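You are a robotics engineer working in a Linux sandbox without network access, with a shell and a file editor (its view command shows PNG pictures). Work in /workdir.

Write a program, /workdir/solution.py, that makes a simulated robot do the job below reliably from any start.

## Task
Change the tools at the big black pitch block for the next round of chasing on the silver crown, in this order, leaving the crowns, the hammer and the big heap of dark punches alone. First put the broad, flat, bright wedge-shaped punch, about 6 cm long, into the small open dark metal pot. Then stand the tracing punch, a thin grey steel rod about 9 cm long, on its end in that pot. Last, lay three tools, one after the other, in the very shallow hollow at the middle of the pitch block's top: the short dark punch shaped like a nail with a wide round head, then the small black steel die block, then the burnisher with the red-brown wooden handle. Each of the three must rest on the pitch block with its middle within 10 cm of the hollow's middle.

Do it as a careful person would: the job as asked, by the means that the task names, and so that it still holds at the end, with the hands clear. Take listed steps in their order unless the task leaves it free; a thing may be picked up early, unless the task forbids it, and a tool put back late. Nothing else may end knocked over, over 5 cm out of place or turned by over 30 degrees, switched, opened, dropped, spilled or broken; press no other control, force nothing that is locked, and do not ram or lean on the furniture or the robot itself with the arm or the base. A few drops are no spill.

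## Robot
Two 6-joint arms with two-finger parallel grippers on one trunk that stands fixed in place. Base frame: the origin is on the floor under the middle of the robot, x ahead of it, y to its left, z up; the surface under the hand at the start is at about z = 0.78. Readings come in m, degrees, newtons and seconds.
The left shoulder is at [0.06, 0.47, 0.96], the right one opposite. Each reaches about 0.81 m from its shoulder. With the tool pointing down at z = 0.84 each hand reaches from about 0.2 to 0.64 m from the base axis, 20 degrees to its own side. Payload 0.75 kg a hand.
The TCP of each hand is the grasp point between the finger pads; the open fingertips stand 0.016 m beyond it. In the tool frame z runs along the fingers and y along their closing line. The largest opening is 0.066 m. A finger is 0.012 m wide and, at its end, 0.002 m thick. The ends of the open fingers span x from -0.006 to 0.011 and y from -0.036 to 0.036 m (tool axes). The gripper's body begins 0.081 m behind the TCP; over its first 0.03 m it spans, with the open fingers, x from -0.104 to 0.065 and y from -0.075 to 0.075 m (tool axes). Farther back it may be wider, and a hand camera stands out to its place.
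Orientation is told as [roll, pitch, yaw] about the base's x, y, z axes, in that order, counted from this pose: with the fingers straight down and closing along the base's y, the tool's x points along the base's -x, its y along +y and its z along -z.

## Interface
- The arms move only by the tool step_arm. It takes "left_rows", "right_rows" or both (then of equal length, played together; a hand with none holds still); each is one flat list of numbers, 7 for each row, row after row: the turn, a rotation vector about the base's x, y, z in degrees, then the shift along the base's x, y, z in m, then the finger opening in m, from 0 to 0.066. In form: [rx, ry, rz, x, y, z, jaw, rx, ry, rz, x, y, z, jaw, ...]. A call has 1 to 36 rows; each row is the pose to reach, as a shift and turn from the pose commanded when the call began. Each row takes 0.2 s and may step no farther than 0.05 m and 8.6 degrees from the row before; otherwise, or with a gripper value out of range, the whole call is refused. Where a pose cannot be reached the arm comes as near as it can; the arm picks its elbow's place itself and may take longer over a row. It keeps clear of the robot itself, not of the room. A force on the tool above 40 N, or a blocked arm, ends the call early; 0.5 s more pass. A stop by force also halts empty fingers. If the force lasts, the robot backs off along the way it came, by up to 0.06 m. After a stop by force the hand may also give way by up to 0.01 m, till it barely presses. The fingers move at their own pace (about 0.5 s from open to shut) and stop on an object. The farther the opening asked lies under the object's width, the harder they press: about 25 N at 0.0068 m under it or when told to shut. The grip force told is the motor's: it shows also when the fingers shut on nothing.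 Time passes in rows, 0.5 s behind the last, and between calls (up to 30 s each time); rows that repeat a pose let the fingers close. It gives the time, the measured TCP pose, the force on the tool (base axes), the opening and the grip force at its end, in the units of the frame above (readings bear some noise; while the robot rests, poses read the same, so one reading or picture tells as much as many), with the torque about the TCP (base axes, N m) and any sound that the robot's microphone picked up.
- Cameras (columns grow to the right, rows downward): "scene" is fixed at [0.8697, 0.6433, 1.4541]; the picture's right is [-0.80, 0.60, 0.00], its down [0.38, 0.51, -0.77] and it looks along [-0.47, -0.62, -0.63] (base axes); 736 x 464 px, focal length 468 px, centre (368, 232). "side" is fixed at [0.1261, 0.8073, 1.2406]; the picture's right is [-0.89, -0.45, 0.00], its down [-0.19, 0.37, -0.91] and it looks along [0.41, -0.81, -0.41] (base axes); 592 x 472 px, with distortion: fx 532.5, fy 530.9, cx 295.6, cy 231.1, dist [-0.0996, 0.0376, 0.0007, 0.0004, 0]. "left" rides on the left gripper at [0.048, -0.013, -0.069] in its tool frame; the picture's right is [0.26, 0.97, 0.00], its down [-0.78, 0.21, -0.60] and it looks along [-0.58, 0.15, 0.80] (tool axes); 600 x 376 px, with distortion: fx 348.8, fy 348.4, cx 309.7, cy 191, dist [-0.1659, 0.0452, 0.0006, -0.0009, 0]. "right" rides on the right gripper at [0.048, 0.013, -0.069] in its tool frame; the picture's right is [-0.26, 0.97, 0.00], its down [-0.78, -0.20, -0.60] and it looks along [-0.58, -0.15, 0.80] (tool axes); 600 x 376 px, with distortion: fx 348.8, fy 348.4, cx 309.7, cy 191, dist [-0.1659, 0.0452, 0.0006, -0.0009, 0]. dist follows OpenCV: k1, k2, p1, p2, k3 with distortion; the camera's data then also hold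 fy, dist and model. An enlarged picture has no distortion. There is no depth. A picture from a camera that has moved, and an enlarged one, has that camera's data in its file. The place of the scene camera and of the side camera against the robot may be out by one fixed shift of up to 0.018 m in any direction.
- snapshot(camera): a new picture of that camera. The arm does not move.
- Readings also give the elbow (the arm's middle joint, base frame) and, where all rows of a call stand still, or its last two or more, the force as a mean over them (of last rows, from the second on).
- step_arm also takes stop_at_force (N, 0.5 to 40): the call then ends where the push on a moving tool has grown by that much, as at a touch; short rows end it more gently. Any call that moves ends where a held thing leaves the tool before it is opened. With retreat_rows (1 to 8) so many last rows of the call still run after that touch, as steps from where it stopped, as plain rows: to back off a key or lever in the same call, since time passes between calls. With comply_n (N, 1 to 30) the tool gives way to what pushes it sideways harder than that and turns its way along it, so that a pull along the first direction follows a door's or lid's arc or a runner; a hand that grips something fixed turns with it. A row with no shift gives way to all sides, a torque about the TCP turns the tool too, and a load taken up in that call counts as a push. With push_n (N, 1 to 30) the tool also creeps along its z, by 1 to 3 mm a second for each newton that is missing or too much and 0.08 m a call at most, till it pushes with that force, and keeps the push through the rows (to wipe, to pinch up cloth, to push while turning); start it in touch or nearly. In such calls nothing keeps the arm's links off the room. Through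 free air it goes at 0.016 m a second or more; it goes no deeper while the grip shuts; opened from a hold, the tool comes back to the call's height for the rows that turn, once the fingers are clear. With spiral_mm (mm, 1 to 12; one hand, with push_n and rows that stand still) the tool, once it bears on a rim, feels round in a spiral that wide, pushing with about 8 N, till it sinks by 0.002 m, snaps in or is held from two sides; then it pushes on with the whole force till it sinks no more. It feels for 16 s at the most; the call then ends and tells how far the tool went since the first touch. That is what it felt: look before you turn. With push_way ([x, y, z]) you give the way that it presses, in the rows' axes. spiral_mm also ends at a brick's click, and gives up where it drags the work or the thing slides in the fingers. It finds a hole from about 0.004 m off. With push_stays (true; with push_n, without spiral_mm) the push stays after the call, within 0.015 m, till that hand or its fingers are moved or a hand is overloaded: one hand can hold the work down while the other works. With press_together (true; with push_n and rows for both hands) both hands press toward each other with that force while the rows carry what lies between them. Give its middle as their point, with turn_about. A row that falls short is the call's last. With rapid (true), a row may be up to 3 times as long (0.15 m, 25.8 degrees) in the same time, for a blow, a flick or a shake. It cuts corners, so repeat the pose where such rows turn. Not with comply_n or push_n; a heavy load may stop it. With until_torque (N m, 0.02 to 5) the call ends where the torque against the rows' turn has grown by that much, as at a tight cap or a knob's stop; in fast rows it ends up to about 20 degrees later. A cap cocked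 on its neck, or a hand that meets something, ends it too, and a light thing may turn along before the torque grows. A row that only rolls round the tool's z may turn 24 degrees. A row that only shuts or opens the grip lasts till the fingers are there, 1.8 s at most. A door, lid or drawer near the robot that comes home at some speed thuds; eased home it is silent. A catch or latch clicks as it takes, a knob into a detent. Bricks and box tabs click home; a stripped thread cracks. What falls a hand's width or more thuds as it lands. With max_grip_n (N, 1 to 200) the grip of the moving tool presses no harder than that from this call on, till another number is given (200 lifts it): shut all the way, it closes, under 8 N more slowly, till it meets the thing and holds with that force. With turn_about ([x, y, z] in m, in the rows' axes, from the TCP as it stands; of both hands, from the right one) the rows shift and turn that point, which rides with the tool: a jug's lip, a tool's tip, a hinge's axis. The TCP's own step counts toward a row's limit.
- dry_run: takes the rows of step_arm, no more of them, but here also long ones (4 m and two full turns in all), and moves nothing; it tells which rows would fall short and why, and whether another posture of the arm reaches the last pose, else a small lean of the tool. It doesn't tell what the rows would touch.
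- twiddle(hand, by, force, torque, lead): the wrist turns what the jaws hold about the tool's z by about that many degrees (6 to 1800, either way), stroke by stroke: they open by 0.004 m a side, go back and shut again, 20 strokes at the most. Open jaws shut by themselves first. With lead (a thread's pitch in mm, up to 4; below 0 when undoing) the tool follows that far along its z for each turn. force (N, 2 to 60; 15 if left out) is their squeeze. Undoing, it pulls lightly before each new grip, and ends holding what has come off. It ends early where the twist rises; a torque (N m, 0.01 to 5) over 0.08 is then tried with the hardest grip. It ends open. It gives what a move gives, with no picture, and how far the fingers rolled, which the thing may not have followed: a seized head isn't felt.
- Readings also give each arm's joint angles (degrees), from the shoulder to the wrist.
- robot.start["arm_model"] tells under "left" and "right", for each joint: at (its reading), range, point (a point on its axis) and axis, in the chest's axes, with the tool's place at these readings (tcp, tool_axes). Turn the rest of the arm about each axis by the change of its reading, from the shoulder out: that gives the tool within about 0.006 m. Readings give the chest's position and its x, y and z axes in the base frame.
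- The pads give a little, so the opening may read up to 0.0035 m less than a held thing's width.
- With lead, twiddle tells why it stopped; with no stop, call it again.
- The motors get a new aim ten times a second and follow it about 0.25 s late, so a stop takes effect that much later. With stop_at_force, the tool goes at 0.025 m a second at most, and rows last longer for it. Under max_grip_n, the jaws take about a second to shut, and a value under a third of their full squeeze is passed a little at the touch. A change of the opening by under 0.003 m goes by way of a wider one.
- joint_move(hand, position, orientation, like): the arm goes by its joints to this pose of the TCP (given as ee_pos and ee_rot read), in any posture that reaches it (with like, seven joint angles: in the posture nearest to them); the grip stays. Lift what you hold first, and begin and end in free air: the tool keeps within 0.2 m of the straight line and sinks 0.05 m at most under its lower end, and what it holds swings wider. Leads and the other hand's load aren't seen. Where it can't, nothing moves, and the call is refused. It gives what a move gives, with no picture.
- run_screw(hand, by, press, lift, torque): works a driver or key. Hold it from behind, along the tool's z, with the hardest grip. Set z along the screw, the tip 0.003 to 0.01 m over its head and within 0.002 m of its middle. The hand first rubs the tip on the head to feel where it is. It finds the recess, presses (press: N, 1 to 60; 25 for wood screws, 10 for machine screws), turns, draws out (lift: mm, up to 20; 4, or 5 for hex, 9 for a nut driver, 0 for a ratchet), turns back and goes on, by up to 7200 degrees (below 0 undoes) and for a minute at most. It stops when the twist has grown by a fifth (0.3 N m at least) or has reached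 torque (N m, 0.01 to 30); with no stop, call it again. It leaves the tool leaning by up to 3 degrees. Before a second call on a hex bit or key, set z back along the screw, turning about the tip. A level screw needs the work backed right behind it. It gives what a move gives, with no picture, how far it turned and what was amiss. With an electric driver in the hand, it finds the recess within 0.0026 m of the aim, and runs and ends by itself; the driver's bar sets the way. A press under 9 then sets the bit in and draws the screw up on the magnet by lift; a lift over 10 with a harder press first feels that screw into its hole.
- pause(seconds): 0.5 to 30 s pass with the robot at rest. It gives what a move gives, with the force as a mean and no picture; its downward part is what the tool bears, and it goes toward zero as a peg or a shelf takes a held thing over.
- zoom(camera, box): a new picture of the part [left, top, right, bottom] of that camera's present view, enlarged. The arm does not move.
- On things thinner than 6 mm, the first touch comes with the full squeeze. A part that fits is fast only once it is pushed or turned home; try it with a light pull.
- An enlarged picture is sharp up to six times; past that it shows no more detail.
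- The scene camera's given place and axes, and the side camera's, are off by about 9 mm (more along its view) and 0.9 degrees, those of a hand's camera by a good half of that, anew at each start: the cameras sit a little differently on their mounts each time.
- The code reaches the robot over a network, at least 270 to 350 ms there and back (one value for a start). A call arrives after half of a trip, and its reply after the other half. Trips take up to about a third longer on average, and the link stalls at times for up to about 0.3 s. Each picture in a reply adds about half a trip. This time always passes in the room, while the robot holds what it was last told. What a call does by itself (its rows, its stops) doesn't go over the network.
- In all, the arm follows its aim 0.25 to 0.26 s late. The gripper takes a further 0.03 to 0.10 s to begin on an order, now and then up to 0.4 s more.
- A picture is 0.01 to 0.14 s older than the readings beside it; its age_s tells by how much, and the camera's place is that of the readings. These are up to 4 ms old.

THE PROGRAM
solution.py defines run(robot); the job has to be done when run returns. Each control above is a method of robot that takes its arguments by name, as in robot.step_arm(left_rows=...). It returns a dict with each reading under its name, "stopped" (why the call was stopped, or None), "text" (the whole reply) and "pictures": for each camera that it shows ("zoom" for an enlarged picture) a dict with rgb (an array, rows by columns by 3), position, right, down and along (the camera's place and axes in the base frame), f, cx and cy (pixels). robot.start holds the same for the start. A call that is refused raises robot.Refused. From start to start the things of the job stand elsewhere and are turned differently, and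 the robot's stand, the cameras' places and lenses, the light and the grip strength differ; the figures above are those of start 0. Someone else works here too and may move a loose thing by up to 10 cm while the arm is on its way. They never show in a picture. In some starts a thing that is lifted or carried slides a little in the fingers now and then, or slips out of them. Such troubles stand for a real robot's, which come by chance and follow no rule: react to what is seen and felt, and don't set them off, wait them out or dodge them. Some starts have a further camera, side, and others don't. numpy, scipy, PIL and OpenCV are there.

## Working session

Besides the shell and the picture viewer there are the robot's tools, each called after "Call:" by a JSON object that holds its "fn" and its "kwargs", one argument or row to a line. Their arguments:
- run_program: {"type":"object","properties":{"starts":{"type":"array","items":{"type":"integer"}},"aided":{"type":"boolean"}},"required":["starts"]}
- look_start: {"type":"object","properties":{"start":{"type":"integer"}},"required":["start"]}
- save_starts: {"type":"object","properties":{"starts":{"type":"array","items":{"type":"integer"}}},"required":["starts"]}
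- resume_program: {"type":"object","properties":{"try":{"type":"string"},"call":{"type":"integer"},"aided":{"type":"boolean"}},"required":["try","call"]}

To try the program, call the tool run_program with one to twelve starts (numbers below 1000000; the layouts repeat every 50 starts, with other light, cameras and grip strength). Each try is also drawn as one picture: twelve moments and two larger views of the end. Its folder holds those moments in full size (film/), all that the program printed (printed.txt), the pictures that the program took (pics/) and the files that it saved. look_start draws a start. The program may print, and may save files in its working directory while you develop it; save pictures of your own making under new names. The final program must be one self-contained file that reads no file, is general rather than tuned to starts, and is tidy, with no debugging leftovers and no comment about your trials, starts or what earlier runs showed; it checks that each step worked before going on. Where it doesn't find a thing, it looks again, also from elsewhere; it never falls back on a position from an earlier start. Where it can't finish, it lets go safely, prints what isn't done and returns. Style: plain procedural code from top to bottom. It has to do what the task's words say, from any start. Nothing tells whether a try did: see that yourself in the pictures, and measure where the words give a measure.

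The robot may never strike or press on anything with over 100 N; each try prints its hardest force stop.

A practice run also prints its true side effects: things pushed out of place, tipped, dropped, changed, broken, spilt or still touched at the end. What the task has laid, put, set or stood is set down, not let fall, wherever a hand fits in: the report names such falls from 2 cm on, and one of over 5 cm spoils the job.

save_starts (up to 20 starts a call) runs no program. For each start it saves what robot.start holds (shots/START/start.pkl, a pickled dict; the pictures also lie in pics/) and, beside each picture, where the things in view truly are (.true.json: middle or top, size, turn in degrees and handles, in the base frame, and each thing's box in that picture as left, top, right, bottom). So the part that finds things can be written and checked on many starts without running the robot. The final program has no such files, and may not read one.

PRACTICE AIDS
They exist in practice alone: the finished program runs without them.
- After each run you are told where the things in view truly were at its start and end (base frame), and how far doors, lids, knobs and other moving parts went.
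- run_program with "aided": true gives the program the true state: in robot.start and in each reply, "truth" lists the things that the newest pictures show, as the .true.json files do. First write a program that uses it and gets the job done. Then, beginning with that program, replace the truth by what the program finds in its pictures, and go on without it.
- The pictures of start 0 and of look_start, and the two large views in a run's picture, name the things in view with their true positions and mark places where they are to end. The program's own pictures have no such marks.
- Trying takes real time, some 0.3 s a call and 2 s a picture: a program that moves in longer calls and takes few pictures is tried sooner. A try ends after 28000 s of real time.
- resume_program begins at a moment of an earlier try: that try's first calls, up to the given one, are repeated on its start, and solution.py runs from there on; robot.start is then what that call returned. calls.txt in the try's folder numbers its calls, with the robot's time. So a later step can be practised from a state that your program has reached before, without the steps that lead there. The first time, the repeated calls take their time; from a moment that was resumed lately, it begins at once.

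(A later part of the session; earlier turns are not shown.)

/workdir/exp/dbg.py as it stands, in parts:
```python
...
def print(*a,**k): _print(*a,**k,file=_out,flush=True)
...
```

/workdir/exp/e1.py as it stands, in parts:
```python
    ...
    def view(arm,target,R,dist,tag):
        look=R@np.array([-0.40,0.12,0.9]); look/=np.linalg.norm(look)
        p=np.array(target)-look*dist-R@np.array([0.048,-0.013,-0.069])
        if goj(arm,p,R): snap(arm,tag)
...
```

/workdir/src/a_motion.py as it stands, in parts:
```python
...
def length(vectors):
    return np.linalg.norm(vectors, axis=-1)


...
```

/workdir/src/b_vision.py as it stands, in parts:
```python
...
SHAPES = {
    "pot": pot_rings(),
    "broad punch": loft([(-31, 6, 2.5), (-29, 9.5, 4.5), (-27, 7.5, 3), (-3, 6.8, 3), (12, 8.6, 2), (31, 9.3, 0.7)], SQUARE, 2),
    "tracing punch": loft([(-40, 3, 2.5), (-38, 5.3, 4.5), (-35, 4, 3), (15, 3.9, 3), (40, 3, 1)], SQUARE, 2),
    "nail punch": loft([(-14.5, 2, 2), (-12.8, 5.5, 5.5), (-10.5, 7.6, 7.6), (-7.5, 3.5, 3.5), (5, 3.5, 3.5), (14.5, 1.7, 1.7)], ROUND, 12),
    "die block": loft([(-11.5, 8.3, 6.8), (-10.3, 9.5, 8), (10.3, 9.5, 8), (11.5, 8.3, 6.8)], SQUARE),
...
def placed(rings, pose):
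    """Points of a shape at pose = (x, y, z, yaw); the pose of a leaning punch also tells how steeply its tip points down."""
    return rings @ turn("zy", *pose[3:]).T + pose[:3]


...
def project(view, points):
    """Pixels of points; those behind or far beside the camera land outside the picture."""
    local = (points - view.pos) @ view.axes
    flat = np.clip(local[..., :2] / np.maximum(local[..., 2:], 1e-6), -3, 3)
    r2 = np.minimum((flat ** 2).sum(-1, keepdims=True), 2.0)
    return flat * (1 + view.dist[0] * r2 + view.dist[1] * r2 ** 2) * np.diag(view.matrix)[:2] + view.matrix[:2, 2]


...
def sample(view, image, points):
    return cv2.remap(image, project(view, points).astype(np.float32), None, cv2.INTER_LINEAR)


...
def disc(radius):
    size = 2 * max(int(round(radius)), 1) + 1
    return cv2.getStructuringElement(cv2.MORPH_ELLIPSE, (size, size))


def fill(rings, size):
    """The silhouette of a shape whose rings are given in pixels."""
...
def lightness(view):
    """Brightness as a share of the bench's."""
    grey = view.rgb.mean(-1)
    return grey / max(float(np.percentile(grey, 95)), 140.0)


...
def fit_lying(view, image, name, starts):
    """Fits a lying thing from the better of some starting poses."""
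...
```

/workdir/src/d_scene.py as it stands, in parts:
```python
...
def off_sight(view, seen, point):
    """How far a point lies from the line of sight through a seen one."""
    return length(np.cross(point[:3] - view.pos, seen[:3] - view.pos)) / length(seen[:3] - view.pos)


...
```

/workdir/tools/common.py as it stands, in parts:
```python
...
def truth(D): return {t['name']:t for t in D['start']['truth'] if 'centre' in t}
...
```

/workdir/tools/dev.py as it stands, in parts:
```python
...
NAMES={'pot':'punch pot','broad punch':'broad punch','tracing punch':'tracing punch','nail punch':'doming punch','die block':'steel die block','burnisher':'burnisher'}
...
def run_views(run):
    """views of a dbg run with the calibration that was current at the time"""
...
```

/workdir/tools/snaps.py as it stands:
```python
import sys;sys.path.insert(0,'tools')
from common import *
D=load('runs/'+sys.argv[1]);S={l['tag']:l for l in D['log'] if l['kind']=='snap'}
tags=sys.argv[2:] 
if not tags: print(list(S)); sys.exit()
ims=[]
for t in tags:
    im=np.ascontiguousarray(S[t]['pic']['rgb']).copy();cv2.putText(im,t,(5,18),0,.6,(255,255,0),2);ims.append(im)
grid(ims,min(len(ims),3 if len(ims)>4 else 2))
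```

```bash
cd /workdir && cat runs/017_start2/trace.txt | cut -c1-260; echo; cat runs/017_start7/trace.txt | cut -c1-260; echo;  cat runs/017_start9/trace.txt | cut -c1-260
```

```text
# 42 t   86 survey -> None 
      burnisher [ 487.3 -558.7  787.2 -123. ] sc 0.92 0.92 0.90 | true [ 488. -557.  788.] y-123 t3 #42
      pot [751.6 309.5 835.   76.3] sc 0.81 0.78 | true [752. 311. 807.] y152 t0 #42
      nail punch [ 428.3  358.3  785.2 -108.6] sc 0.85 0.85 0.83 | true [428. 357. 785.] y-106 t12 #42
      die block [353.9 273.7 788.1  24.7] sc 0.90 0.90 0.85 | true [353. 272. 788.] y26 t0 #42
      broad punch [480.3  30.5 854.2 -90.8] sc 0.88 0.85 0.79 | true [480.  30. 854.] y-90 t2 #42
      tracing punch [439.6 -89.6 853.8 -88.4] sc 0.76 0.70 0.67 | true [440. -90. 854.] y-90 t2 #42
      block [552.8 -29.3   0.   -0.4] specks 16 errors [-0.3 -0.  -0.1  0.7  0.  -1.6  0.1  0.1 -0.1  0.   0.   0.2] [ 1.  -0.  -0.2 -3.3  0.8  2.  -0.2  0.3  0.1  0.2 -0.   0.4] (cpu 42.1)
# 42 t   86 plan_pick -> obj broad punch left cost 1.4 tilt 30 head -91 y.z 0.00 x.z -0.50 (cpu 0.1)
# 44 t  121 see -> True broad punch [480.9  28.9 853.6 -90.6] sc 0.85 0.79 0.79 | true [480.  30. 854.] y-90 t2 #44 (cpu 0.5)
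# 44 t  121 plan_pick -> obj broad punch left cost 1.4 tilt 30 head -91 y.z 0.00 x.z -0.50 (cpu 0.1)
# 46 t  126  see -> True broad punch [481.   29.3 853.4 -90.5] sc 0.79 0.79 0.90 | true [480.  30. 854.] y-90 t2 #46 (cpu 0.4)
# 56 t  139  feel_down -> True aim [481.2  54.6 867.5] miss [ 2.4 -0.9  2. ] tilt 30 head -91 y.z 0.00 x.z -0.50 (cpu 0.0)
# 58 t  143 grasp -> True broad punch w 15.5 held [482.9  32.6 889.4] y-91 t1 | true [483.  31. 890.] y-91 t3 #58 (cpu 0.5)
# 59 t  148  carry -> True aim [681.5 309.6 944.3] miss [ 0.4 -0.5 -2.3] w 15.5 held [692.6 309.2 914.8] y179 t78 | true [691. 309. 912.] y178 t80 #59 (cpu 0.0)
# 60 t  148  see -> True pot [752.3 310.1 835.   66.6] sc 0.81 0.78 0.78 | true [752. 311. 807.] y152 t0 #60 (cpu 0.4)
# 61 t  151  carry -> True aim [754.9 310.1 906.7] miss [-1.6 -0.2 -4.2] w 15.5 held [763.7 310.  875.2] y-180 t77 | true [762. 311. 873.] y179 t79 #61 (cpu 0.0)
# 70 t  161  feel_down -> True aim [754.9 310.1 841.7] miss [1.9 0.8 1.7] tilt 47 head 0 y.z -0.00 x.z 0.74 held [767.8 310.9 816.3] y-180 t79 | true [765. 311. 815.] y180 t77 #70 (cpu 0.0)
# 72 t  165  let_go -> None  (cpu 0.0)
# 74 t  167 put_in_pot -> True  (cpu 0.5)
# 74 t  167 plan_pick -> obj tracing punch left cost 1.1 tilt 42 head -89 y.z 0.00 x.z -0.67 (cpu 0.1)
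# 76 t  172 see -> True tracing punch [440.4 -91.6 853.5 -89.8] sc 0.70 0.67 0.81 | true [440. -90. 854.] y-90 t2 #76 (cpu 0.5)
# 76 t  172 plan_pick -> obj tracing punch left cost 1.1 tilt 42 head -90 y.z 0.00 x.z -0.67 (cpu 0.1)
# 78 t  178  see -> True tracing punch [440.4 -91.2 853.9 -89.7] sc 0.67 0.81 0.87 | true [440. -90. 854.] y-90 t2 #78 (cpu 0.5)
# 88 t  191  feel_down -> True aim [440.2 -54.6 867.3] miss [ 1.5 -2.   3.5] tilt 42 head -90 y.z 0.00 x.z -0.67 (cpu 0.0)
# 90 t  195 grasp -> True tracing punch w 8.2 held [442.2 -90.6 891.5] y-90 t1 | true [441. -90. 892.] y-93 t3 #90 (cpu 0.5)
# 91 t  200 carry -> True aim [630.4 289.1 953.3] miss [ 0.3 -0.6  1.6] w 8.2 held [649.9 291.7 921.6] y6 t86 | true [650. 293. 922.] y29 t96 #91 (cpu 0.0)
# 92 t  200 see -> True pot [752.2 310.1 834.8  75.6] sc 0.78 0.78 0.73 | true [752. 311. 807.] y152 t0 #92 (cpu 0.3)
# 93 t  203 carry -> True aim [708.3 312.4 921.9] miss [-0.9 -0.6 -4.1] w 8.2 held [726.5 313.7 884.4] y-24 t85 | true [726. 316. 885.] y8 t96 #93 (cpu 0.0)
#103 t  214 feel_down -> True aim [708.3 312.4 856.9] miss [ 0.9 -0.5 -0.5] tilt 52 head 8 y.z 0.04 x.z 0.78 held [728.6 313.9 823.1] y-19 t85 | true [728. 315. 824.] y5 t96 #103 (cpu 0.0)
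TRIAL  0 (0.0205, 6.5, '') True way 170 tilt 52: r23 a170 z824 y5 t96 => r24 a173 z824 y17 t99 hand [0.1 0.  0.3] => r24 a173 z824 y17 t99 broad [0.768, 0.312, 0.813] 68 pot [0.751, 0.311]
   regrasp w 6.3  held [727.1 313.8 857.2] y-8 t80 | true [728. 315. 857.] y-8 t98 #111
#113 t  239 carry -> True aim [712.2 330.2 887.9] miss [-1.2 -0.2 -3.2] w 6.3 held [727.  318.1 855.2] y-26 t81 | true [726. 320. 855.] y11 t93 #113 (cpu 0.0)
#124 t  252 feel_down -> True aim [712.2 330.2 852.9] miss [ 1.8 -0.  -2.7] tilt 51 head -38 y.z -0.04 x.z 0.78 held [730.4 318.4 820.9] y-24 t80 | true [729. 320. 820.] y13 t92 #124 (cpu 0.0)
TRIAL  1 (0.019, 7.5, '') True way 160 tilt 51: r37 a128 z820 y13 t92 => r76 a131 z783 y-43 t178 hand [ 0.2 -0.5  0.7] => r76 a131 z783 y-43 t178 broad [0.768, 0.296, 0.813] 68 pot [0.752, 0.291]
END clock 255.6 calls 126 cpu 46

# 42 t   88 survey -> None 
      burnisher [ 504.5 -482.8  787.5  -66.7] sc 0.91 0.91 0.90 | true [ 508. -485.  788.] y-66 t3 #42
      pot [756.4 397.7 835.   69.6] sc 0.78 | true [760. 397. 807.] y105 t0 #42
      nail punch [528.2 447.6 785.3  94. ] sc 0.82 0.81 0.80 | true [532. 448. 785.] y94 t12 #42
      die block [395.2 408.6 787.6  90.5] sc 0.83 0.82 0.65 | true [397. 409. 788.] y1 t0 #42
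      broad punch [478.5 131.7 855.8 -87.9] sc 0.69 0.69 | true [480. 130. 854.] y-90 t2 #42
      tracing punch [437.6  12.2 854.5 -89.5] sc 0.83 0.79 0.78 | true [440.  10. 854.] y-90 t2 #42
      block [550.3  74.4   0.   -0.9] specks 16 errors [ 0.3 -0.1 -0.2 -0.6  1.  -0.8  0.1  0.2 -0.1  0.2  0.   0.1] [-0.2 -0.1 -0.3 -0.3  1.6 -1.1 -0.1  0.3 -0.1  0.1  0.   0.1] (cpu 41.4)
# 42 t   88 plan_pick -> obj broad punch left cost 1.3 tilt 30 head -88 y.z 0.00 x.z -0.50 (cpu 0.1)
# 44 t  120 see -> True broad punch [478.  131.7 854.9 -90.8] sc 0.69 0.69 0.83 | true [480. 130. 854.] y-90 t2 #44 (cpu 0.5)
# 44 t  120 plan_pick -> obj broad punch left cost 1.3 tilt 30 head -91 y.z 0.00 x.z -0.50 (cpu 0.1)
# 46 t  125  see -> True broad punch [478.1 131.6 854.3 -90.4] sc 0.69 0.83 0.90 | true [480. 130. 854.] y-90 t2 #46 (cpu 0.5)
# 57 t  139  feel_down -> True aim [478.3 156.9 868.4] miss [ 3.1 -1.   0.3] tilt 30 head -91 y.z 0.00 x.z -0.50 (cpu 0.0)
# 59 t  143 grasp -> True broad punch w 15.3 held [480.8 133.2 890.4] y-91 t1 | true [482. 130. 890.] y-92 t2 #59 (cpu 0.6)
# 60 t  151  carry -> True aim [691.8 422.1 943.6] miss [-0.1 -0.2 -1.5] w 15.3 held [700.2 418.7 915.5] y161 t78 | true [702. 419. 912.] y155 t80 #60 (cpu 0.0)
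# 61 t  151  see -> True pot [757.8 397.6 835.1  53.7] sc 0.78 0.68 | true [760. 397. 807.] y105 t0 #61 (cpu 0.4)
# 62 t  154  carry -> True aim [761.9 396.1 906.3] miss [-0.3 -0.7 -3.9] w 15.3 held [769.8 392.4 875.6] y160 t77 | true [772. 392. 872.] y154 t79 #62 (cpu 0.0)
# 70 t  164  feel_down -> True aim [761.9 396.1 841.3] miss [ 1.2 -0.6  5.7] tilt 48 head -20 y.z -0.00 x.z 0.74 held [771.8 392.3 820.4] y161 t79 | true [774. 392. 815.] y154 t81 #70 (cpu 0.0)
# 72 t  168  let_go -> None  (cpu 0.0)
# 74 t  170 put_in_pot -> True  (cpu 0.5)
# 74 t  170 plan_pick -> obj tracing punch left cost 0.8 tilt 42 head -89 y.z 0.00 x.z -0.67 (cpu 0.1)
# 76 t  174 see -> False tracing punch [437.9  11.4 854.9 -89.4] sc 0.83 0.79 0.78 | true [440.  10. 854.] y-90 t2 #76 (cpu 0.8)
#115 t  292 search -> False tracing punch unknown (cpu 19.7)
Traceback (most recent call last):
  File "solution.py", line 1159, in run
    try: _run(W())
         ~~~~^^^^^
  File "solution.py", line 1061, in run
    STANCES[name]=(0.0205,6.5);plan=plan_standing(job,arm,arm.held);carry(job,arm,*pot_view_pose(plan.pos,plan.axes));see(job,take_view(arm),'pot')
                                                          ^^^^^^^^
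AttributeError: 'NoneType' object has no attribute 'held'

END clock 292.4 calls 115 cpu 64

# 42 t   88 survey -> None 
      burnisher [ 534.4 -393.1  787.5 -171.1] sc 0.88 0.86 0.85 | true [ 538. -394.  788.] y-171 t3 #42
      pot [732.8 380.6 835.  103. ] sc 0.81 0.74 | true [737. 381. 807.] y176 t0 #42
      nail punch [562.5 324.1 785.  107.4] sc 0.81 0.75 0.67 | true [567. 323. 785.] y107 t12 #42
      die block [432.3 338.3 787.7 -10.3] sc 0.87 0.86 0.72 | true [434. 338. 788.] y-99 t0 #42
      broad punch [526.3  29.1 854.4 -86.5] sc 0.79 0.76 0.72 | true [530.  30. 854.] y-90 t2 #42
      tracing punch [487.1 -91.3 856.3 -89.8] sc 0.75 0.73 0.72 | true [490. -90. 854.] y-90 t2 #42
      block [599.2 -30.4   0.   -1.1] specks 15 errors [ 0.2 -0.  -0.3 -0.6  1.4 -2.2  0.5 -0.1 -0.1  0.1 -0.1 -0.1] [-0.3 -0.1  0.   1.2  0.4 -1.2 -0.1  0.3 -0.1 -0.   0.   0.2] (cpu 42.0)
# 42 t   88 plan_pick -> obj broad punch left cost 1.2 tilt 30 head -86 y.z 0.00 x.z -0.50 (cpu 0.0)
# 44 t  123 see -> True broad punch [527.3  28.9 854.1 -90.3] sc 0.76 0.72 0.89 | true [530.  30. 854.] y-90 t2 #44 (cpu 0.5)
# 44 t  123 plan_pick -> obj broad punch left cost 1.2 tilt 30 head -90 y.z 0.00 x.z -0.50 (cpu 0.1)
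# 46 t  129  see -> True broad punch [526.2  29.1 855.4 -89.8] sc 0.72 0.89 0.92 | true [530.  30. 854.] y-90 t2 #46 (cpu 0.5)
# 56 t  142  feel_down -> True aim [526.1  54.4 869.5] miss [ 2.4 -0.7  0.8] tilt 30 head -90 y.z 0.00 x.z -0.50 (cpu 0.0)
# 58 t  146 grasp -> True broad punch w 15.1 held [527.5  30.2 894.4] y-90 t1 | true [530.  30. 893.] y-93 t2 #58 (cpu 0.6)
# 59 t  150  carry -> True aim [667.  356.7 944.2] miss [ 1.3 -0.1 -1.9] w 15.1 held [677.2 359.8 915.2] y-159 t78 | true [679. 360. 913.] y-170 t79 #59 (cpu 0.0)
# 60 t  150  see -> True pot [733.5 381.5 835.2  58.5] sc 0.81 0.74 0.73 | true [737. 381. 807.] y176 t0 #60 (cpu 0.4)
# 61 t  154  carry -> True aim [737.2 382.8 906.8] miss [-1.8  0.9 -4.4] w 15.1 held [744.1 386.8 875.2] y-159 t77 | true [747. 387. 873.] y-169 t78 #61 (cpu 0.0)
# 69 t  163  feel_down -> True aim [737.2 382.8 841.8] miss [ 0.8 -1.1  2.3] tilt 47 head 20 y.z 0.00 x.z 0.74 held [747.2 384.8 817.1] y-158 t78 | true [750. 385. 815.] y-168 t79 #69 (cpu 0.0)
# 71 t  167  let_go -> None  (cpu 0.0)
# 73 t  169 put_in_pot -> True  (cpu 0.5)
# 73 t  169 plan_pick -> obj tracing punch left cost 1.0 tilt 48 head -90 y.z 0.00 x.z -0.74 (cpu 0.1)
# 75 t  173 see -> True tracing punch [486.4 -90.6 856.6 -89.8] sc 0.73 0.72 0.87 | true [490. -90. 854.] y-90 t2 #75 (cpu 0.4)
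# 75 t  173 plan_pick -> obj tracing punch left cost 1.0 tilt 48 head -90 y.z 0.00 x.z -0.74 (cpu 0.1)
# 77 t  180  see -> True tracing punch [485.9 -90.6 857.4 -89.5] sc 0.72 0.87 0.87 | true [490. -90. 854.] y-90 t2 #77 (cpu 0.5)
# 88 t  194  feel_down -> True aim [485.6 -52.2 870.2] miss [ 1.7 -0.7 -0.1] tilt 48 head -90 y.z 0.00 x.z -0.74 (cpu 0.0)
# 90 t  198 grasp -> True tracing punch w 9.5 held [487.2 -89.6 893. ] y-90 t1 | true [489. -90. 889.] y-91 t3 #90 (cpu 0.6)
# 91 t  202 carry -> True aim [627.8 342.9 965.1] miss [ 0.3 -2.1  0.1] w 9.5 held [642.8 346.1 928.6] y19 t85 | true [647. 348. 927.] y34 t96 #91 (cpu 0.0)
# 92 t  202 see -> True pot [733.1 380.7 834.9  86. ] sc 0.74 0.73 0.75 | true [737. 381. 807.] y176 t0 #92 (cpu 0.5)
# 93 t  206 carry -> True aim [695.  366.8 925.3] miss [ 0.2 -0.3 -1.6] w 9.5 held [709.7 371.5 887. ] y15 t86 | true [714. 373. 885.] y32 t96 #93 (cpu 0.0)
#102 t  216 feel_down -> True aim [695.  366.8 860.3] miss [ 1.7 -1.1  2. ] tilt 46 head 20 y.z -0.00 x.z 0.72 held [711.8 370.9 825.8] y17 t85 | true [716. 372. 824.] y33 t96 #102 (cpu 0.0)
TRIAL  0 (0.0205, 6.5, '') True way 200 tilt 46: r23 a-157 z824 y33 t96 => r24 a-161 z824 y18 t99 hand [-0.9 -0.  -0.4] => r24 a-161 z824 y18 t99 broad [0.754, 0.386, 0.814] 70 pot [0.737, 0.381]
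   regrasp w 9.4  held [710.3 370.  856.4] y17 t79 | true [714. 372. 857.] y35 t98 #110
#111 t  230 carry -> True aim [696.5 367.4 895.4] miss [-1.7 -0.5 -2.2] w 9.4 held [708.5 371.9 856.4] y20 t81 | true [712. 374. 857.] y41 t97 #111 (cpu 0.0)
#121 t  241 feel_down -> True aim [696.5 367.4 860.4] miss [ 1.6 -0.2 -0.4] tilt 45 head 20 y.z -0.00 x.z 0.71 held [712.4 372.  823.4] y17 t80 | true [716. 374. 824.] y37 t97 #121 (cpu 0.0)
TRIAL  1 (0.019, 7.5, '') True way 200 tilt 45: r22 a-162 z824 y37 t97 => r24 a-161 z824 y30 t100 hand [-0.9 -0.6 -1.4] => r24 a-161 z824 y30 t100 broad [0.754, 0.386, 0.814] 70 pot [0.737, 0.381]
   regrasp w 7.7  held [710.6 371.7 856.9] y18 t77 | true [714. 373. 856.] y23 t101 #126
#127 t  254 carry -> True aim [699.6 368.5 894.4] miss [-1.6 -0.3 -3.4] w 7.7 held [707.4 371.6 855.3] y20 t83 | true [712. 372. 855.] y28 t95 #127 (cpu 0.0)
#137 t  265 feel_down -> True aim [699.6 368.5 859.4] miss [2.2 0.1 0.3] tilt 40 head 20 y.z 0.00 x.z 0.64 held [711.7 372.1 824.2] y18 t83 | true [715. 373. 824.] y21 t95 #137 (cpu 0.0)
TRIAL  2 (0.022, 5, '') True way 200 tilt 40: r23 a-160 z824 y21 t95 => r25 a-159 z824 y22 t98 hand [-0.  -0.2  0.4] => r25 a-159 z824 y22 t98 broad [0.754, 0.386, 0.814] 70 pot [0.737, 0.381]
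   regrasp w 6.9  held [710.9 370.  856.5] y16 t80 | true [715. 370. 856.] y16 t97 #142
#143 t  278 carry -> True aim [703.2 369.8 894.3] miss [-0.5 -0.8 -0.7] w 6.9 held [708.9 371.2 857.9] y19 t82 | true [713. 372. 858.] y20 t96 #143 (cpu 0.0)
#153 t  289 feel_down -> True aim [703.2 369.8 859.3] miss [ 2.4 -0.1  0.3] tilt 38 head 20 y.z 0.00 x.z 0.62 held [712.4 372.1 824. ] y19 t81 | true [716. 372. 824.] y19 t97 #153 (cpu 0.0)
TRIAL  3 (0.0205, 6.5, '') True way 200 tilt 38: r23 a-157 z824 y19 t97 => r24 a-158 z823 y21 t104 hand [-0.6 -0.6 -0.5] => r24 a-158 z823 y21 t104 broad [0.754, 0.386, 0.814] 70 pot [0.737, 0.381]
   regrasp w 6.6  held [711.9 370.5 855.3] y18 t73 | true [717. 371. 855.] y18 t104 #158
#159 t  302 carry -> True aim [709.  371.9 895.5] miss [-1.8 -0.6 -3.1] w 6.6 held [708.5 371.6 855.5] y19 t81 | true [714. 372. 855.] y19 t97 #159 (cpu 0.0)
#170 t  314 feel_down -> True aim [709.  371.9 860.5] miss [ 3.2 -1.5  0.1] tilt 32 head 20 y.z -0.00 x.z 0.53 held [714.  371.  823.7] y19 t80 | true [719. 372. 824.] y20 t98 #170 (cpu 0.0)
TRIAL  4 (0.019, 7.5, '') True way 200 tilt 32: r20 a-153 z824 y20 t98 => r23 a-149 z823 y36 t105 hand [-0.2 -0.   0.4] => r23 a-149 z823 y36 t105 broad [0.754, 0.386, 0.814] 70 pot [0.737, 0.381]
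   regrasp w 5.5  held [711.6 370.3 854.7] y20 t74 | true [716. 371. 854.] y22 t104 #175
no plan
END clock 325.5 calls 175 cpu 46
```

```bash
cd /workdir && python tools/t6.py 0 1 2 3 4 5 6 7 8 9 10 11 12 13 14 15 16 17 18 19 2>&1 | cut -c1-330
```

```text
0 broa l 0.2+0.9  -90/30/D s 0> -40/48/U s 0 w320 | trac l 0.5+0.3  -90/42/D s 0> -40/55/U s 0 w140 | nail l 0.1+0.6   22/18/U s 0> -60/18/U s 0[10. 60.] | die  l 0.2+0.7  -91/30/D s 0> -45/30/D s 0[10.  0.] | burn r 0.2+0.0 -105/24/U s 0>  15/24/U s 0[  0. -50.]
1 broa l 0.2+1.0  -90/30/D s 0> -50/48/U s 0 w310 | trac l 0.5+0.3  -90/42/D s 0> -50/55/U s 0 w130 | nail l 0.3+0.6  -28/18/D s 0> -45/18/D s 0[10. 60.] | die  l 0.4+0.5  -63/30/D s 0> -45/30/D s 0[10.  0.] | burn r 0.2+0.0  178/24/U s 0>  15/24/U s 0[  0. -50.]
2 broa l 0.2+1.1  -90/30/D s 0>   0/48/U s 0 w0 | trac l 1.0+0.2  -90/48/D s 0>  10/49/U s 0 w190 | nail l 0.2+0.5 -106/30/D s 0> -60/30/D s 0[10. 60.] | die  l 0.5+1.0   26/36/D s 0> -45/36/D s 0[-10. -10.] | burn r 0.0+0.2 -123/12/D s 0>  30/12/D s 0[  0. -60.]
3 broa l 0.3+1.0  -90/30/D s 0> -40/48/U s 0 w320 | trac l 0.5+0.3  -90/42/D s 0> -40/55/U s 0 w140 | nail l 0.5+1.4 -179/12/D s 0> -45/26/D s 0[10. 60.] | die  l 0.7+1.0 -116/36/D s 0> -45/36/D s 0[-10. -10.] | burn r 0.1+0.2  -19/12/D s 0>  30/12/D s 0[  0. -60.]
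4 broa l 0.3+1.0  -90/30/D s 0> -50/48/U s 0 w310 | trac l 0.5+0.3  -90/42/D s 0> -50/55/U s 0 w130 | nail l 0.3+0.5 -100/30/D s 0> -60/30/D s 0[10. 60.] | die  l 0.5+1.0   19/36/D s 0> -45/36/D s 0[-10. -10.] | burn r 0.0+0.2 -143/12/D s 0>  30/12/D s 0[  0. -60.]
5 broa l 0.2+1.0  -90/30/D s 0> -40/48/U s 0 w320 | trac l 0.5+0.3  -90/42/D s 0> -40/55/U s 0 w140 | nail l 0.3+0.4  -47/18/U s 0> -75/18/U s 0[20. 30.] | die  l 0.1+0.8  167/18/U s 0> -15/18/U s 0[-10. -10.] | burn r 0.0+0.2 -149/12/D s 0>  30/12/D s 0[  0. -60.]
6 broa l 0.2+1.0  -90/30/D s 0> -50/48/U s 0 w310 | trac l 0.5+0.3  -90/42/D s 0> -50/55/U s 0 w130 | nail l 0.2+1.3  -27/18/D s 0> -45/32/D s 0[20. 50.] | die  l 0.1+1.4 -120/18/D s 0> -60/18/D s 0[-30.  70.] | burn r 1.8+0.0  -40/21/U s10>  15/18/U s 0[  0. -40.]
7 broa l 0.2+1.1  -90/30/D s 0> -20/48/U s 0 w340 | trac l 0.5+0.3  -90/42/D s 0> -30/55/U s 0 w150 | nail l 0.2+0.4  -86/24/U s 0> -75/24/U s 0[20. 30.] | die  l 0.3+0.8  -89/18/U s 0> -15/18/U s 0[-10. -10.] | burn r 0.2+0.2  -66/30/D s 0>  30/30/D s 0[  0. -60.]
8 broa l 0.2+1.0  -90/30/D s 0>-100/48/U s 0 w260 | trac l 0.5+0.3  -90/42/D s 0>-100/55/U s 0 w80 | nail l 0.1+0.6  -42/18/D s 0> -45/18/D s 0[10. 60.] | die  l 0.2+0.6  -87/30/D s 0> -30/30/D s 0[20. 10.] | burn r 0.2+0.0   59/24/U s 0>  15/24/U s 0[  0. -50.]
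9 broa l 0.2+1.0  -90/30/D s 0> -30/48/U s 0 w330 | trac l 0.6+0.3  -90/42/D s 0> -30/55/U s 0 w150 | nail l 0.5+0.7  -73/36/D s 0> -30/36/D s 0[ 0. 70.] | die  l 0.2+2.4  -99/30/D s 0> -30/44/D s 0[-30.   0.] | burn r 0.2+0.3 -171/18/U s 0>  15/18/U s 0[-10. -60.]
10 broa l 0.2+1.0  -90/30/D s 0> -40/48/U s 0 w320 | trac l 0.5+0.3  -90/42/D s 0> -40/55/U s 0 w140 | nail l 0.2+0.5  -91/24/U s 0> -60/24/U s 0[20. 50.] | die  l 0.2+0.7  -71/30/D s 0> -45/30/D s 0[  0. -10.] | burn r 0.3+0.4   75/30/D s 0>  15/30/D s 0[-10. -60.]
11 broa l 0.2+1.0  -90/30/D s 0>  10/48/U s 0 w10 | trac l 1.0+0.2  -90/48/D s 0>  20/49/U s 0 w200 | nail l 0.2+0.5 -112/24/U s 0> -60/24/U s 0[20. 50.] | die  l 0.2+0.7  -87/30/D s 0> -60/30/D s 0[  0. -10.] | burn r 0.2+0.2  177/24/U s 0>  15/24/U s 0[  0. -60.]
12 broa l 0.2+1.0  -90/30/D s 0> -50/48/U s 0 w310 | trac l 0.5+0.3  -90/42/D s 0> -50/55/U s 0 w130 | nail l 0.0+0.5  -44/12/D s 0> -60/12/D s 0[10. 60.] | die  l 0.2+0.6 -137/24/D s 0> -60/24/D s 0[10.  0.] | burn r 0.2+0.1   68/24/U s 0>  -0/24/U s 0[-10. -50.]
13 broa l 0.2+0.9  -90/30/D s 0> -50/48/U s 0 w310 | trac l 0.5+0.3  -90/42/D s 0> -50/55/U s 0 w130 | nail l 0.2+0.5 -125/30/D s 0> -45/30/D s 0[10. 60.] | die  l 0.5+1.0   42/36/D s 0> -45/36/D s 0[-10. -10.] | burn r 0.0+0.2 -160/12/U s 0>  15/12/U s 0[  0. -60.]
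14 broa l 0.2+0.9  -90/30/D s 0> -70/48/U s 0 w290 | trac l 0.5+0.3  -90/42/D s 0> -70/55/U s 0 w110 | nail l 0.2+1.3   55/ 6/D s 0> -30/20/D s 0[10. 60.] | die  l 0.2+0.6 -103/30/D s 0> -60/30/D s 0[10.  0.] | burn r 0.2+0.0  -38/24/U s 0>  15/24/U s 0[  0. -50.]
15 broa l 0.2+1.0  -90/30/D s 0> -30/48/U s 0 w330 | trac l 0.5+0.3  -90/42/D s 0> -30/55/U s 0 w150 | nail l 0.3+0.5  -13/18/D s 0> -60/18/D s 0[20. 40.] | die  l 0.2+0.6 -145/24/U s 0> -75/24/U s 0[  0. -10.] | burn r 0.2+0.2  -90/30/D s 0>  30/30/D s 0[  0. -60.]
16 broa l 0.2+1.0  -90/30/D s 0> -40/48/U s 0 w320 | trac l 0.5+0.3  -90/42/D s 0> -40/55/U s 0 w140 | nail l 0.2+1.8    5/ 6/D s 0> -30/20/D s 0[-10.  70.] | die  l 0.5+0.9 -121/36/D s 0> -45/36/D s 0[30. 40.] | burn r 0.0+0.0   95/12/D s 0>  45/12/D s 0[  0. -50.]
17 broa l 0.2+1.0  -90/30/D s 0> -70/48/U s 0 w290 | trac l 0.5+0.3  -90/42/D s 0> 100/37/U s 0 w100 | nail l 0.9+1.4   88/12/D s 0> -45/26/D s 0[10. 60.] | die  l 0.7+1.0   60/36/D s 0> -45/36/D s 0[-10. -10.] | burn r 0.2+0.1  -65/18/D s 0>  45/18/D s 0[ 10. -50.]
18 broa l 0.2+1.5  -90/30/D s 0>  10/48/U s 0 w10 | trac l 0.5+0.7  -90/42/D s 0>  10/55/U s 0 w190 | nail l 0.2+0.5  -72/30/D s 0> -45/30/D s 0[10. 60.] | die  l 0.5+1.0 -121/36/D s 0> -30/36/D s 0[-20. -10.] | burn r 1.8+0.9  129/26/U s10>  15/24/U s 0[-20. -60.]
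19 broa l 0.2+1.0  -90/30/D s 0> -50/48/U s 0 w310 | trac l 0.5+0.3  -90/42/D s 0> -50/55/U s 0 w130 | nail l 0.3+0.6  -14/18/D s 0> -45/18/D s 0[10. 60.] | die  l 0.5+0.5   42/30/D s 0> -45/30/D s 0[10.  0.] | burn r 0.2+0.0    1/24/D s 0>  15/24/D s 0[  0. -50.]
```

View /workdir/start0/pics/000_scene.png

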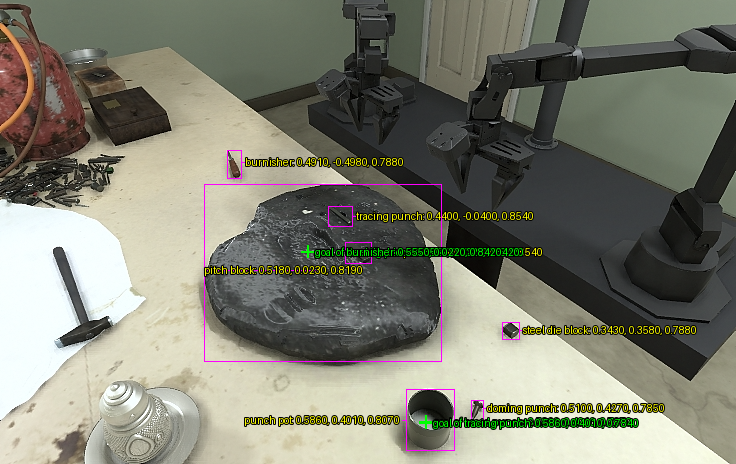

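```bash
cd /workdir && python tools/snaps.py 017_start7; python tools/snaps.py 017_start7 74 76 78 80; cat tools/t4.py; cat tools/common.py
```

```text
['5', '7', '9', '11', '14', '16', '18', '20', '22', '25', '27', '29', '31', '34', '36', '38', '40', '42', '44', '46', '61', '74', '76', '78', '80', '82', '84', '87', '90', '93', '96', '99', '102', '105', '108', '110', '113', '115']
exec(open('tools/dev.py').read())
def one(run):
    job,T,hol=pickle.load(open(run+'/job.pkl','rb'));R=[]
    for k,v in enumerate(job.views):
        for n in SHAPES:
            c=np.array(T[NAMES[n]]['centre'])
            if n=='pot':c[2]=.835
            for ob in (False,True):
                if ob!=(k%9>=6) or (ob and n=='pot'):continue
                t=time.time();M=detect(job.block,v,n,ob,(.55,0 if ob else v.arm.shoulder[1]*.85),.27);t=time.time()-t
                for m in M:
                    cen=m.pose[:3]+turn('z',m.pose[3])[:,0]*(-.038 if n=='burnisher' else 0)
                    other=[o for o in SHAPES if off_sight(v,cen,np.array(T[NAMES[o]]['centre']))<.03]
                    ok=off_sight(v,m.pose,c)<.012
                    R.append((n,ob,ok,m.score,m.seen,m.alone,length(m.pose[:3]-v.pos)/length(c-v.pos),other,run,k,m.pose,t))
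    return R
if __name__=='__main__':
    import multiprocessing as mp;cv2.setNumThreads(1)
    with mp.Pool(2) as p: R=sum(p.map(one,sorted(glob.glob('runs/009_*')+glob.glob('runs/010_*'))),[])
    pickle.dump(R,open('R.pkl','wb'));np.set_printoptions(precision=2)
    for n in SHAPES:
        for ob in(False,True):
            A=np.array([r[3:7] for r in R if r[:3]==(n,ob,True) and r[4]>.85])
            F=sorted([r for r in R if r[:3]==(n,ob,False) and r[4]>.85],key=lambda r:-min(r[3],r[5]+.1))
            print(n,'block' if ob else 'bench',len(A),*(['score',np.percentile(A[:,0],[0,10,50]),'alone',np.percentile(A[:,2],[0,10,50]),'range %.3f %.3f'%(np.median(A[:,3]),A[:,3].std())] if len(A) else []))
            print('     false',[(round(float(r[3]),2),round(float(r[5]),2),*r[7]) for r in F if r[7]][:2],[(round(float(r[3]),2),round(float(r[5]),2),r[10][:2].round(2).tolist()) for r in F if not r[7]][:3])
import pickle,glob,sys,types,json
import numpy as np, cv2
np.set_printoptions(precision=3,suppress=True,linewidth=200)
def load(run): return pickle.load(open(run+'/log.pkl','rb'))
def truth(D): return {t['name']:t for t in D['start']['truth'] if 'centre' in t}
def grid(ims,cols,out='view/m.png'):
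    h=max(i.shape[0] for i in ims);w=max(i.shape[1] for i in ims)
    t=[]
    for i in ims:
        if i.ndim==2:i=np.dstack([i]*3)
        c=np.zeros((h,w,3),np.uint8);c[:i.shape[0],:i.shape[1]]=np.clip(i,0,255);t.append(c)
    while len(t)%cols:t.append(t[0]*0)
    cv2.imwrite(out,np.vstack([np.hstack(t[i:i+cols]) for i in range(0,len(t),cols)])[...,::-1])
```

View /workdir/view/m.png

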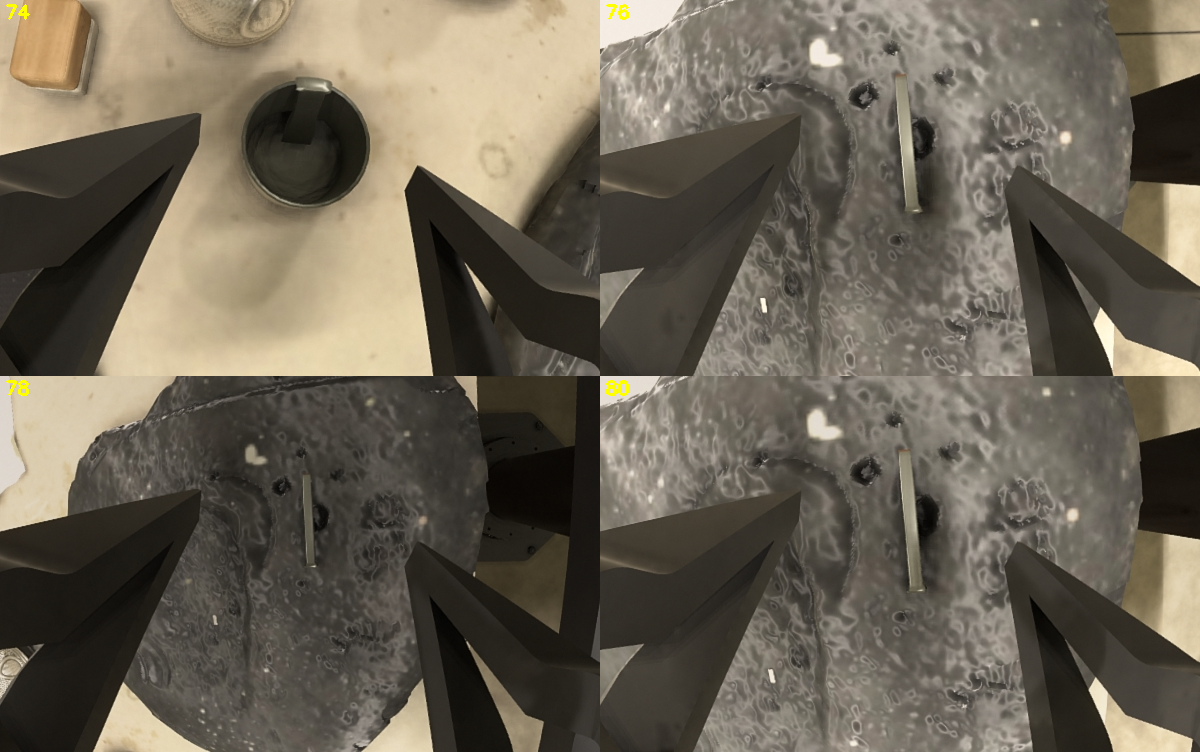

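```bash
cd /workdir && nproc && free -g | head -2 && cat > tools/c1.py <<'EOF'
exec(open('tools/dev.py').read())
# dataset: all views with a lying thing in sight; fit its pose near the truth with several cues
def cues(view):
    r,g,b=np.moveaxis(np.log(view.rgb+8),-1,0)
    L=lightness(view)
    return dict(yel=((r+g)/2-b)/.1,grn=(g-(r+b)/2)/.05,gb=(g-b)/.1,lum=(r+g+b)/3/.6,dark=-np.maximum(L,.42)/.5,ldark=-(r+g+b)/3/.7,red=(r-g)/.4)
def items(run):
    V,block,D=run_views(run)
    out=[]
    for k,v in V.items():
        if k<=42: continue
        for n in SHAPES:
            t=v.truth.get(NAMES[n])
            if n=='pot' or not t or (v.arm.held and v.arm.held.name==n) or min(t['tilt'],180-t['tilt'])>20: continue
            pose=np.r_[t['centre'],t['yaw']]
            if pose[2]>.87 or length(pose[:3]-v.pos)>.4: continue
            px=project(v,placed(SHAPES[n],pose)).reshape(-1,2)
            if px.min()<0 or px[:,0].max()>599 or px[:,1].max()>375: continue
            if sample(v,v.clear,placed(SHAPES[n],pose)).mean()<.8: continue
            out.append((k,v,n,pose))
    return out
if __name__=='__main__':
  for run in sys.argv[1:]:
    for k,v,n,pose in items(run):
        ob=pose[2]>.82;C=cues(v)
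        keys=['yel','grn','gb','lum'] if ob else ['dark','ldark']
        if n=='burnisher': keys=['red']
        M={c:fit_lying(v,C[c],n,[pose]) for c in keys}
        best=max(M.values(),key=lambda m:m.score)
        sh=fill(project(v,placed(SHAPES[n],best.pose)),v.clear.shape);ins=cv2.erode(sh,disc(1))>.99;out=(cv2.dilate(sh,disc(8))>.5)&(cv2.dilate(sh,disc(2))<.01)&(v.clear>.99)
        lg=np.log(v.rgb+8);d=lg[ins].mean(0)-lg[out].mean(0)
        print(run,k,n[:5],'B' if ob else 'T','d%.2f'%length(pose[:3]-v.pos),' '.join('%s %.2f'%(c,m.score) for c,m in M.items()),'| off %.1f'%(1000*off_sight(v,best.pose,pose)),'in',v.rgb[ins].mean(0).round(),'out',v.rgb[out].mean(0).round(),'dL %.2f drg %.3f dgb %.3f'%(d.mean(),d[0]-d[1],d[1]-d[2]))
EOF
python tools/c1.py 011_start0 012_start1 013_start2 013_start3 013_start4 013_start5 013_start6 013_start7 013_start8 013_start9 017_start7 > view/c1.txt; grep -c . view/c1.txt; grep -E "traci|broad" view/c1.txt | awk '{k=$1" "$3; if(c[k]++<3) print}' | cut -c1-190
```

```text
2
               total        used        free      shared  buff/cache   available
Mem:               3           0           3           0           0           3
176
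011_start0 44 broad B d0.20 yel 0.84 grn 0.85 gb 0.86 lum 0.73 | off 3.1 in [115. 117. 105.] out [75. 75. 73.] dL 0.36 drg -0.013 dgb 0.076
011_start0 46 broad B d0.17 yel 0.91 grn 0.89 gb 0.91 lum 0.33 | off 3.5 in [82. 83. 73.] out [105. 105. 104.] dL -0.26 drg -0.007 dgb 0.111
011_start0 46 traci B d0.28 yel 0.84 grn 0.83 gb 0.85 lum 0.32 | off 4.2 in [95. 96. 86.] out [99. 99. 97.] dL -0.09 drg -0.006 dgb 0.086
011_start0 73 traci B d0.20 yel 0.70 grn 0.78 gb 0.75 lum 0.60 | off 2.9 in [155. 157. 143.] out [82. 82. 81.] dL 0.63 drg -0.009 dgb 0.070
011_start0 75 traci B d0.18 yel 0.90 grn 0.90 gb 0.91 lum 0.48 | off 2.0 in [86. 87. 76.] out [99. 99. 99.] dL -0.16 drg -0.005 dgb 0.119
012_start1 44 broad B d0.20 yel 0.82 grn 0.83 gb 0.84 lum 0.70 | off 3.5 in [104. 104.  93.] out [67. 66. 63.] dL 0.37 drg -0.013 dgb 0.076
012_start1 46 broad B d0.20 yel 0.91 grn 0.90 gb 0.91 lum 0.40 | off 2.6 in [86. 86. 75.] out [120. 119. 117.] dL -0.35 drg -0.008 dgb 0.106
012_start1 46 traci B d0.31 yel 0.84 grn 0.82 gb 0.84 lum 0.29 | off 3.4 in [95. 95. 84.] out [102. 101.  98.] dL -0.12 drg -0.005 dgb 0.083
012_start1 73 traci B d0.20 yel 0.66 grn 0.76 gb 0.71 lum 0.65 | off 1.3 in [167. 167. 151.] out [90. 89. 86.] dL 0.62 drg -0.011 dgb 0.067
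012_start1 75 traci B d0.21 yel 0.85 grn 0.89 gb 0.89 lum 0.29 | off 1.6 in [87. 87. 76.] out [121. 119. 118.] dL -0.35 drg -0.009 dgb 0.106
013_start2 44 broad B d0.20 yel 0.80 grn 0.86 gb 0.84 lum 0.63 | off 0.4 in [162. 156. 135.] out [115. 109. 103.] dL 0.33 drg -0.010 dgb 0.085
013_start2 46 broad B d0.19 yel 0.90 grn 0.91 gb 0.91 lum 0.26 | off 1.6 in [112. 108.  93.] out [151. 144. 140.] dL -0.32 drg -0.006 dgb 0.105
013_start2 46 traci B d0.30 yel 0.77 grn 0.80 gb 0.78 lum 0.33 | off 0.7 in [121. 116. 102.] out [126. 120. 114.] dL -0.10 drg -0.007 dgb 0.078
013_start2 74 traci B d0.20 yel 0.80 grn 0.85 gb 0.84 lum 0.66 | off 1.0 in [135. 129. 112.] out [84. 80. 77.] dL 0.44 drg -0.007 dgb 0.097
013_start2 76 traci B d0.20 yel 0.87 grn 0.88 gb 0.88 lum 0.42 | off 1.0 in [108. 104.  90.] out [137. 131. 127.] dL -0.27 drg -0.006 dgb 0.105
013_start3 44 broad B d0.20 yel 0.86 grn 0.87 gb 0.88 lum 0.53 | off 4.1 in [137. 135. 120.] out [101.  99.  96.] dL 0.27 drg -0.011 dgb 0.078
013_start3 46 broad B d0.20 yel 0.90 grn 0.90 gb 0.91 lum 0.28 | off 4.5 in [96. 94. 82.] out [136. 133. 130.] dL -0.37 drg -0.006 dgb 0.107
013_start3 46 traci B d0.31 yel 0.82 grn 0.82 gb 0.76 lum 0.39 | off 5.6 in [106. 104.  91.] out [113. 110. 106.] dL -0.13 drg -0.009 dgb 0.084
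013_start3 75 traci B d0.20 yel 0.76 grn 0.83 gb 0.81 lum 0.70 | off 4.6 in [170. 168. 150.] out [95. 93. 89.] dL 0.57 drg -0.009 dgb 0.078
013_start3 77 traci B d0.21 yel 0.87 grn 0.89 gb 0.86 lum 0.39 | off 4.9 in [99. 97. 84.] out [130. 127. 124.] dL -0.31 drg -0.007 dgb 0.106
013_start4 44 broad B d0.20 yel 0.83 grn 0.86 gb 0.85 lum 0.60 | off 0.7 in [140. 138. 121.] out [102. 100.  96.] dL 0.29 drg -0.009 dgb 0.087
013_start4 46 broad B d0.19 yel 0.90 grn 0.89 gb 0.91 lum 0.36 | off 1.7 in [99. 98. 86.] out [137. 134. 131.] dL -0.34 drg -0.008 dgb 0.106
013_start4 46 traci B d0.30 yel 0.81 grn 0.82 gb 0.83 lum 0.19 | off 2.8 in [111. 109.  97.] out [118. 115. 111.] dL -0.12 drg -0.006 dgb 0.079
013_start4 76 traci B d0.20 yel 0.77 grn 0.82 gb 0.80 lum 0.69 | off 0.8 in [165. 163. 145.] out [92. 90. 87.] dL 0.56 drg -0.009 dgb 0.076
013_start4 78 traci B d0.20 yel 0.88 grn 0.89 gb 0.89 lum 0.41 | off 1.2 in [95. 94. 82.] out [124. 121. 119.] dL -0.29 drg -0.006 dgb 0.106
013_start5 44 broad B d0.20 yel 0.87 grn 0.88 gb 0.89 lum 0.68 | off 1.5 in [119. 120. 107.] out [89. 88. 86.] dL 0.26 drg -0.012 dgb 0.083
013_start5 46 broad B d0.19 yel 0.91 grn 0.90 gb 0.91 lum 0.36 | off 0.9 in [87. 87. 77.] out [122. 121. 120.] dL -0.35 drg -0.007 dgb 0.106
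013_start5 46 traci B d0.30 yel 0.83 grn 0.81 gb 0.83 lum 0.40 | off 1.2 in [97. 97. 87.] out [102. 101.  99.] dL -0.09 drg -0.005 dgb 0.083
013_start5 74 traci B d0.20 yel 0.83 grn 0.86 gb 0.86 lum 0.48 | off 2.5 in [147. 148. 135.] out [113. 113. 112.] dL 0.25 drg -0.005 dgb 0.079
013_start5 76 traci B d0.20 yel 0.89 grn 0.90 gb 0.90 lum 0.44 | off 0.9 in [93. 93. 82.] out [119. 118. 118.] dL -0.26 drg -0.007 dgb 0.108
013_start6 44 broad B d0.20 yel 0.86 grn 0.88 gb 0.88 lum 0.61 | off 3.4 in [156. 155. 140.] out [114. 112. 110.] dL 0.28 drg -0.012 dgb 0.077
013_start6 46 broad B d0.19 yel 0.91 grn 0.90 gb 0.91 lum 0.35 | off 3.0 in [112. 111.  97.] out [155. 152. 150.] dL -0.35 drg -0.006 dgb 0.107
013_start6 46 traci B d0.30 yel 0.84 grn 0.86 gb 0.85 lum 0.37 | off 4.4 in [124. 122. 108.] out [134. 131. 127.] dL -0.13 drg -0.008 dgb 0.087
013_start6 75 traci B d0.20 yel 0.78 grn 0.82 gb 0.81 lum 0.71 | off 4.4 in [162. 161. 143.] out [88. 86. 84.] dL 0.59 drg -0.008 dgb 0.077
013_start6 77 traci B d0.20 yel 0.87 grn 0.91 gb 0.88 lum 0.39 | off 3.8 in [103. 102.  90.] out [142. 139. 137.] dL -0.34 drg -0.007 dgb 0.106
013_start7 44 broad B d0.20 yel 0.83 grn 0.86 gb 0.86 lum 0.59 | off 2.1 in [126. 121. 103.] out [98. 93. 86.] dL 0.22 drg -0.012 dgb 0.074
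013_start7 44 traci B d0.24 yel 0.86 grn 0.87 gb 0.88 lum 0.51 | off 2.2 in [83. 80. 64.] out [82. 78. 72.] dL 0.01 drg -0.001 dgb 0.116
013_start7 46 broad B d0.21 yel 0.90 grn 0.90 gb 0.91 lum 0.38 | off 2.6 in [83. 79. 65.] out [118. 112. 105.] dL -0.38 drg -0.005 dgb 0.110
013_start7 46 traci B d0.32 yel 0.78 grn 0.82 gb 0.81 lum 0.27 | off 3.6 in [92. 88. 74.] out [100.  95.  87.] dL -0.15 drg -0.009 dgb 0.086
013_start7 75 traci B d0.20 yel 0.80 grn 0.83 gb 0.84 lum 0.50 | off 1.5 in [105. 101.  85.] out [73. 69. 64.] dL 0.35 drg -0.008 dgb 0.085
013_start8 44 broad B d0.20 yel 0.85 grn 0.87 gb 0.87 lum 0.62 | off 0.7 in [91. 88. 75.] out [66. 63. 59.] dL 0.26 drg -0.011 dgb 0.091
013_start8 46 broad B d0.18 yel 0.91 grn 0.90 gb 0.92 lum 0.38 | off 1.6 in [87. 84. 72.] out [121. 117. 112.] dL -0.35 drg -0.008 dgb 0.109
013_start8 46 traci B d0.29 yel 0.78 grn 0.79 gb 0.80 lum 0.22 | off 2.7 in [97. 93. 81.] out [102.  98.  92.] dL -0.11 drg -0.006 dgb 0.084
013_start8 74 traci B d0.20 yel 0.70 grn 0.76 gb 0.74 lum 0.67 | off 1.5 in [147. 143. 125.] out [81. 78. 74.] dL 0.58 drg -0.010 dgb 0.074
013_start8 76 traci B d0.20 yel 0.86 grn 0.89 gb 0.88 lum 0.41 | off 2.1 in [89. 87. 74.] out [129. 124. 120.] dL -0.41 drg -0.008 dgb 0.107
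013_start9 44 broad B d0.20 yel 0.89 grn 0.90 gb 0.90 lum 0.50 | off 3.3 in [126. 127. 115.] out [104. 104. 102.] dL 0.17 drg -0.011 dgb 0.084
013_start9 46 broad B d0.19 yel 0.91 grn 0.90 gb 0.91 lum 0.28 | off 4.7 in [95. 96. 85.] out [134. 133. 132.] dL -0.36 drg -0.007 dgb 0.106
013_start9 46 traci B d0.30 yel 0.81 grn 0.80 gb 0.82 lum 0.33 | off 5.0 in [109. 109.  98.] out [115. 115. 112.] dL -0.11 drg -0.005 dgb 0.079
013_start9 75 traci B d0.20 yel 0.87 grn 0.86 gb 0.88 lum 0.71 | off 3.8 in [106. 106.  93.] out [65. 65. 64.] dL 0.43 drg -0.004 dgb 0.099
013_start9 77 traci B d0.20 yel 0.86 grn 0.89 gb 0.89 lum 0.38 | off 5.0 in [89. 90. 80.] out [121. 121. 121.] dL -0.33 drg -0.004 dgb 0.105
017_start7 44 broad B d0.20 yel 0.83 grn 0.87 gb 0.86 lum 0.59 | off 2.3 in [126. 122. 104.] out [98. 93. 86.] dL 0.22 drg -0.013 dgb 0.075
017_start7 44 traci B d0.24 yel 0.87 grn 0.87 gb 0.89 lum 0.24 | off 2.2 in [83. 79. 64.] out [81. 77. 71.] dL 0.01 drg -0.002 dgb 0.114
017_start7 46 broad B d0.21 yel 0.90 grn 0.90 gb 0.91 lum 0.36 | off 2.9 in [85. 82. 67.] out [113. 108. 101.] dL -0.30 drg -0.006 dgb 0.110
017_start7 46 traci B d0.31 yel 0.79 grn 0.81 gb 0.81 lum 0.22 | off 3.1 in [97. 93. 77.] out [103.  98.  90.] dL -0.10 drg -0.003 dgb 0.087
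017_start7 76 traci B d0.20 yel 0.57 grn 0.73 gb 0.64 lum 0.61 | off 2.4 in [155. 149. 127.] out [85. 81. 74.] dL 0.61 drg -0.012 dgb 0.067
```

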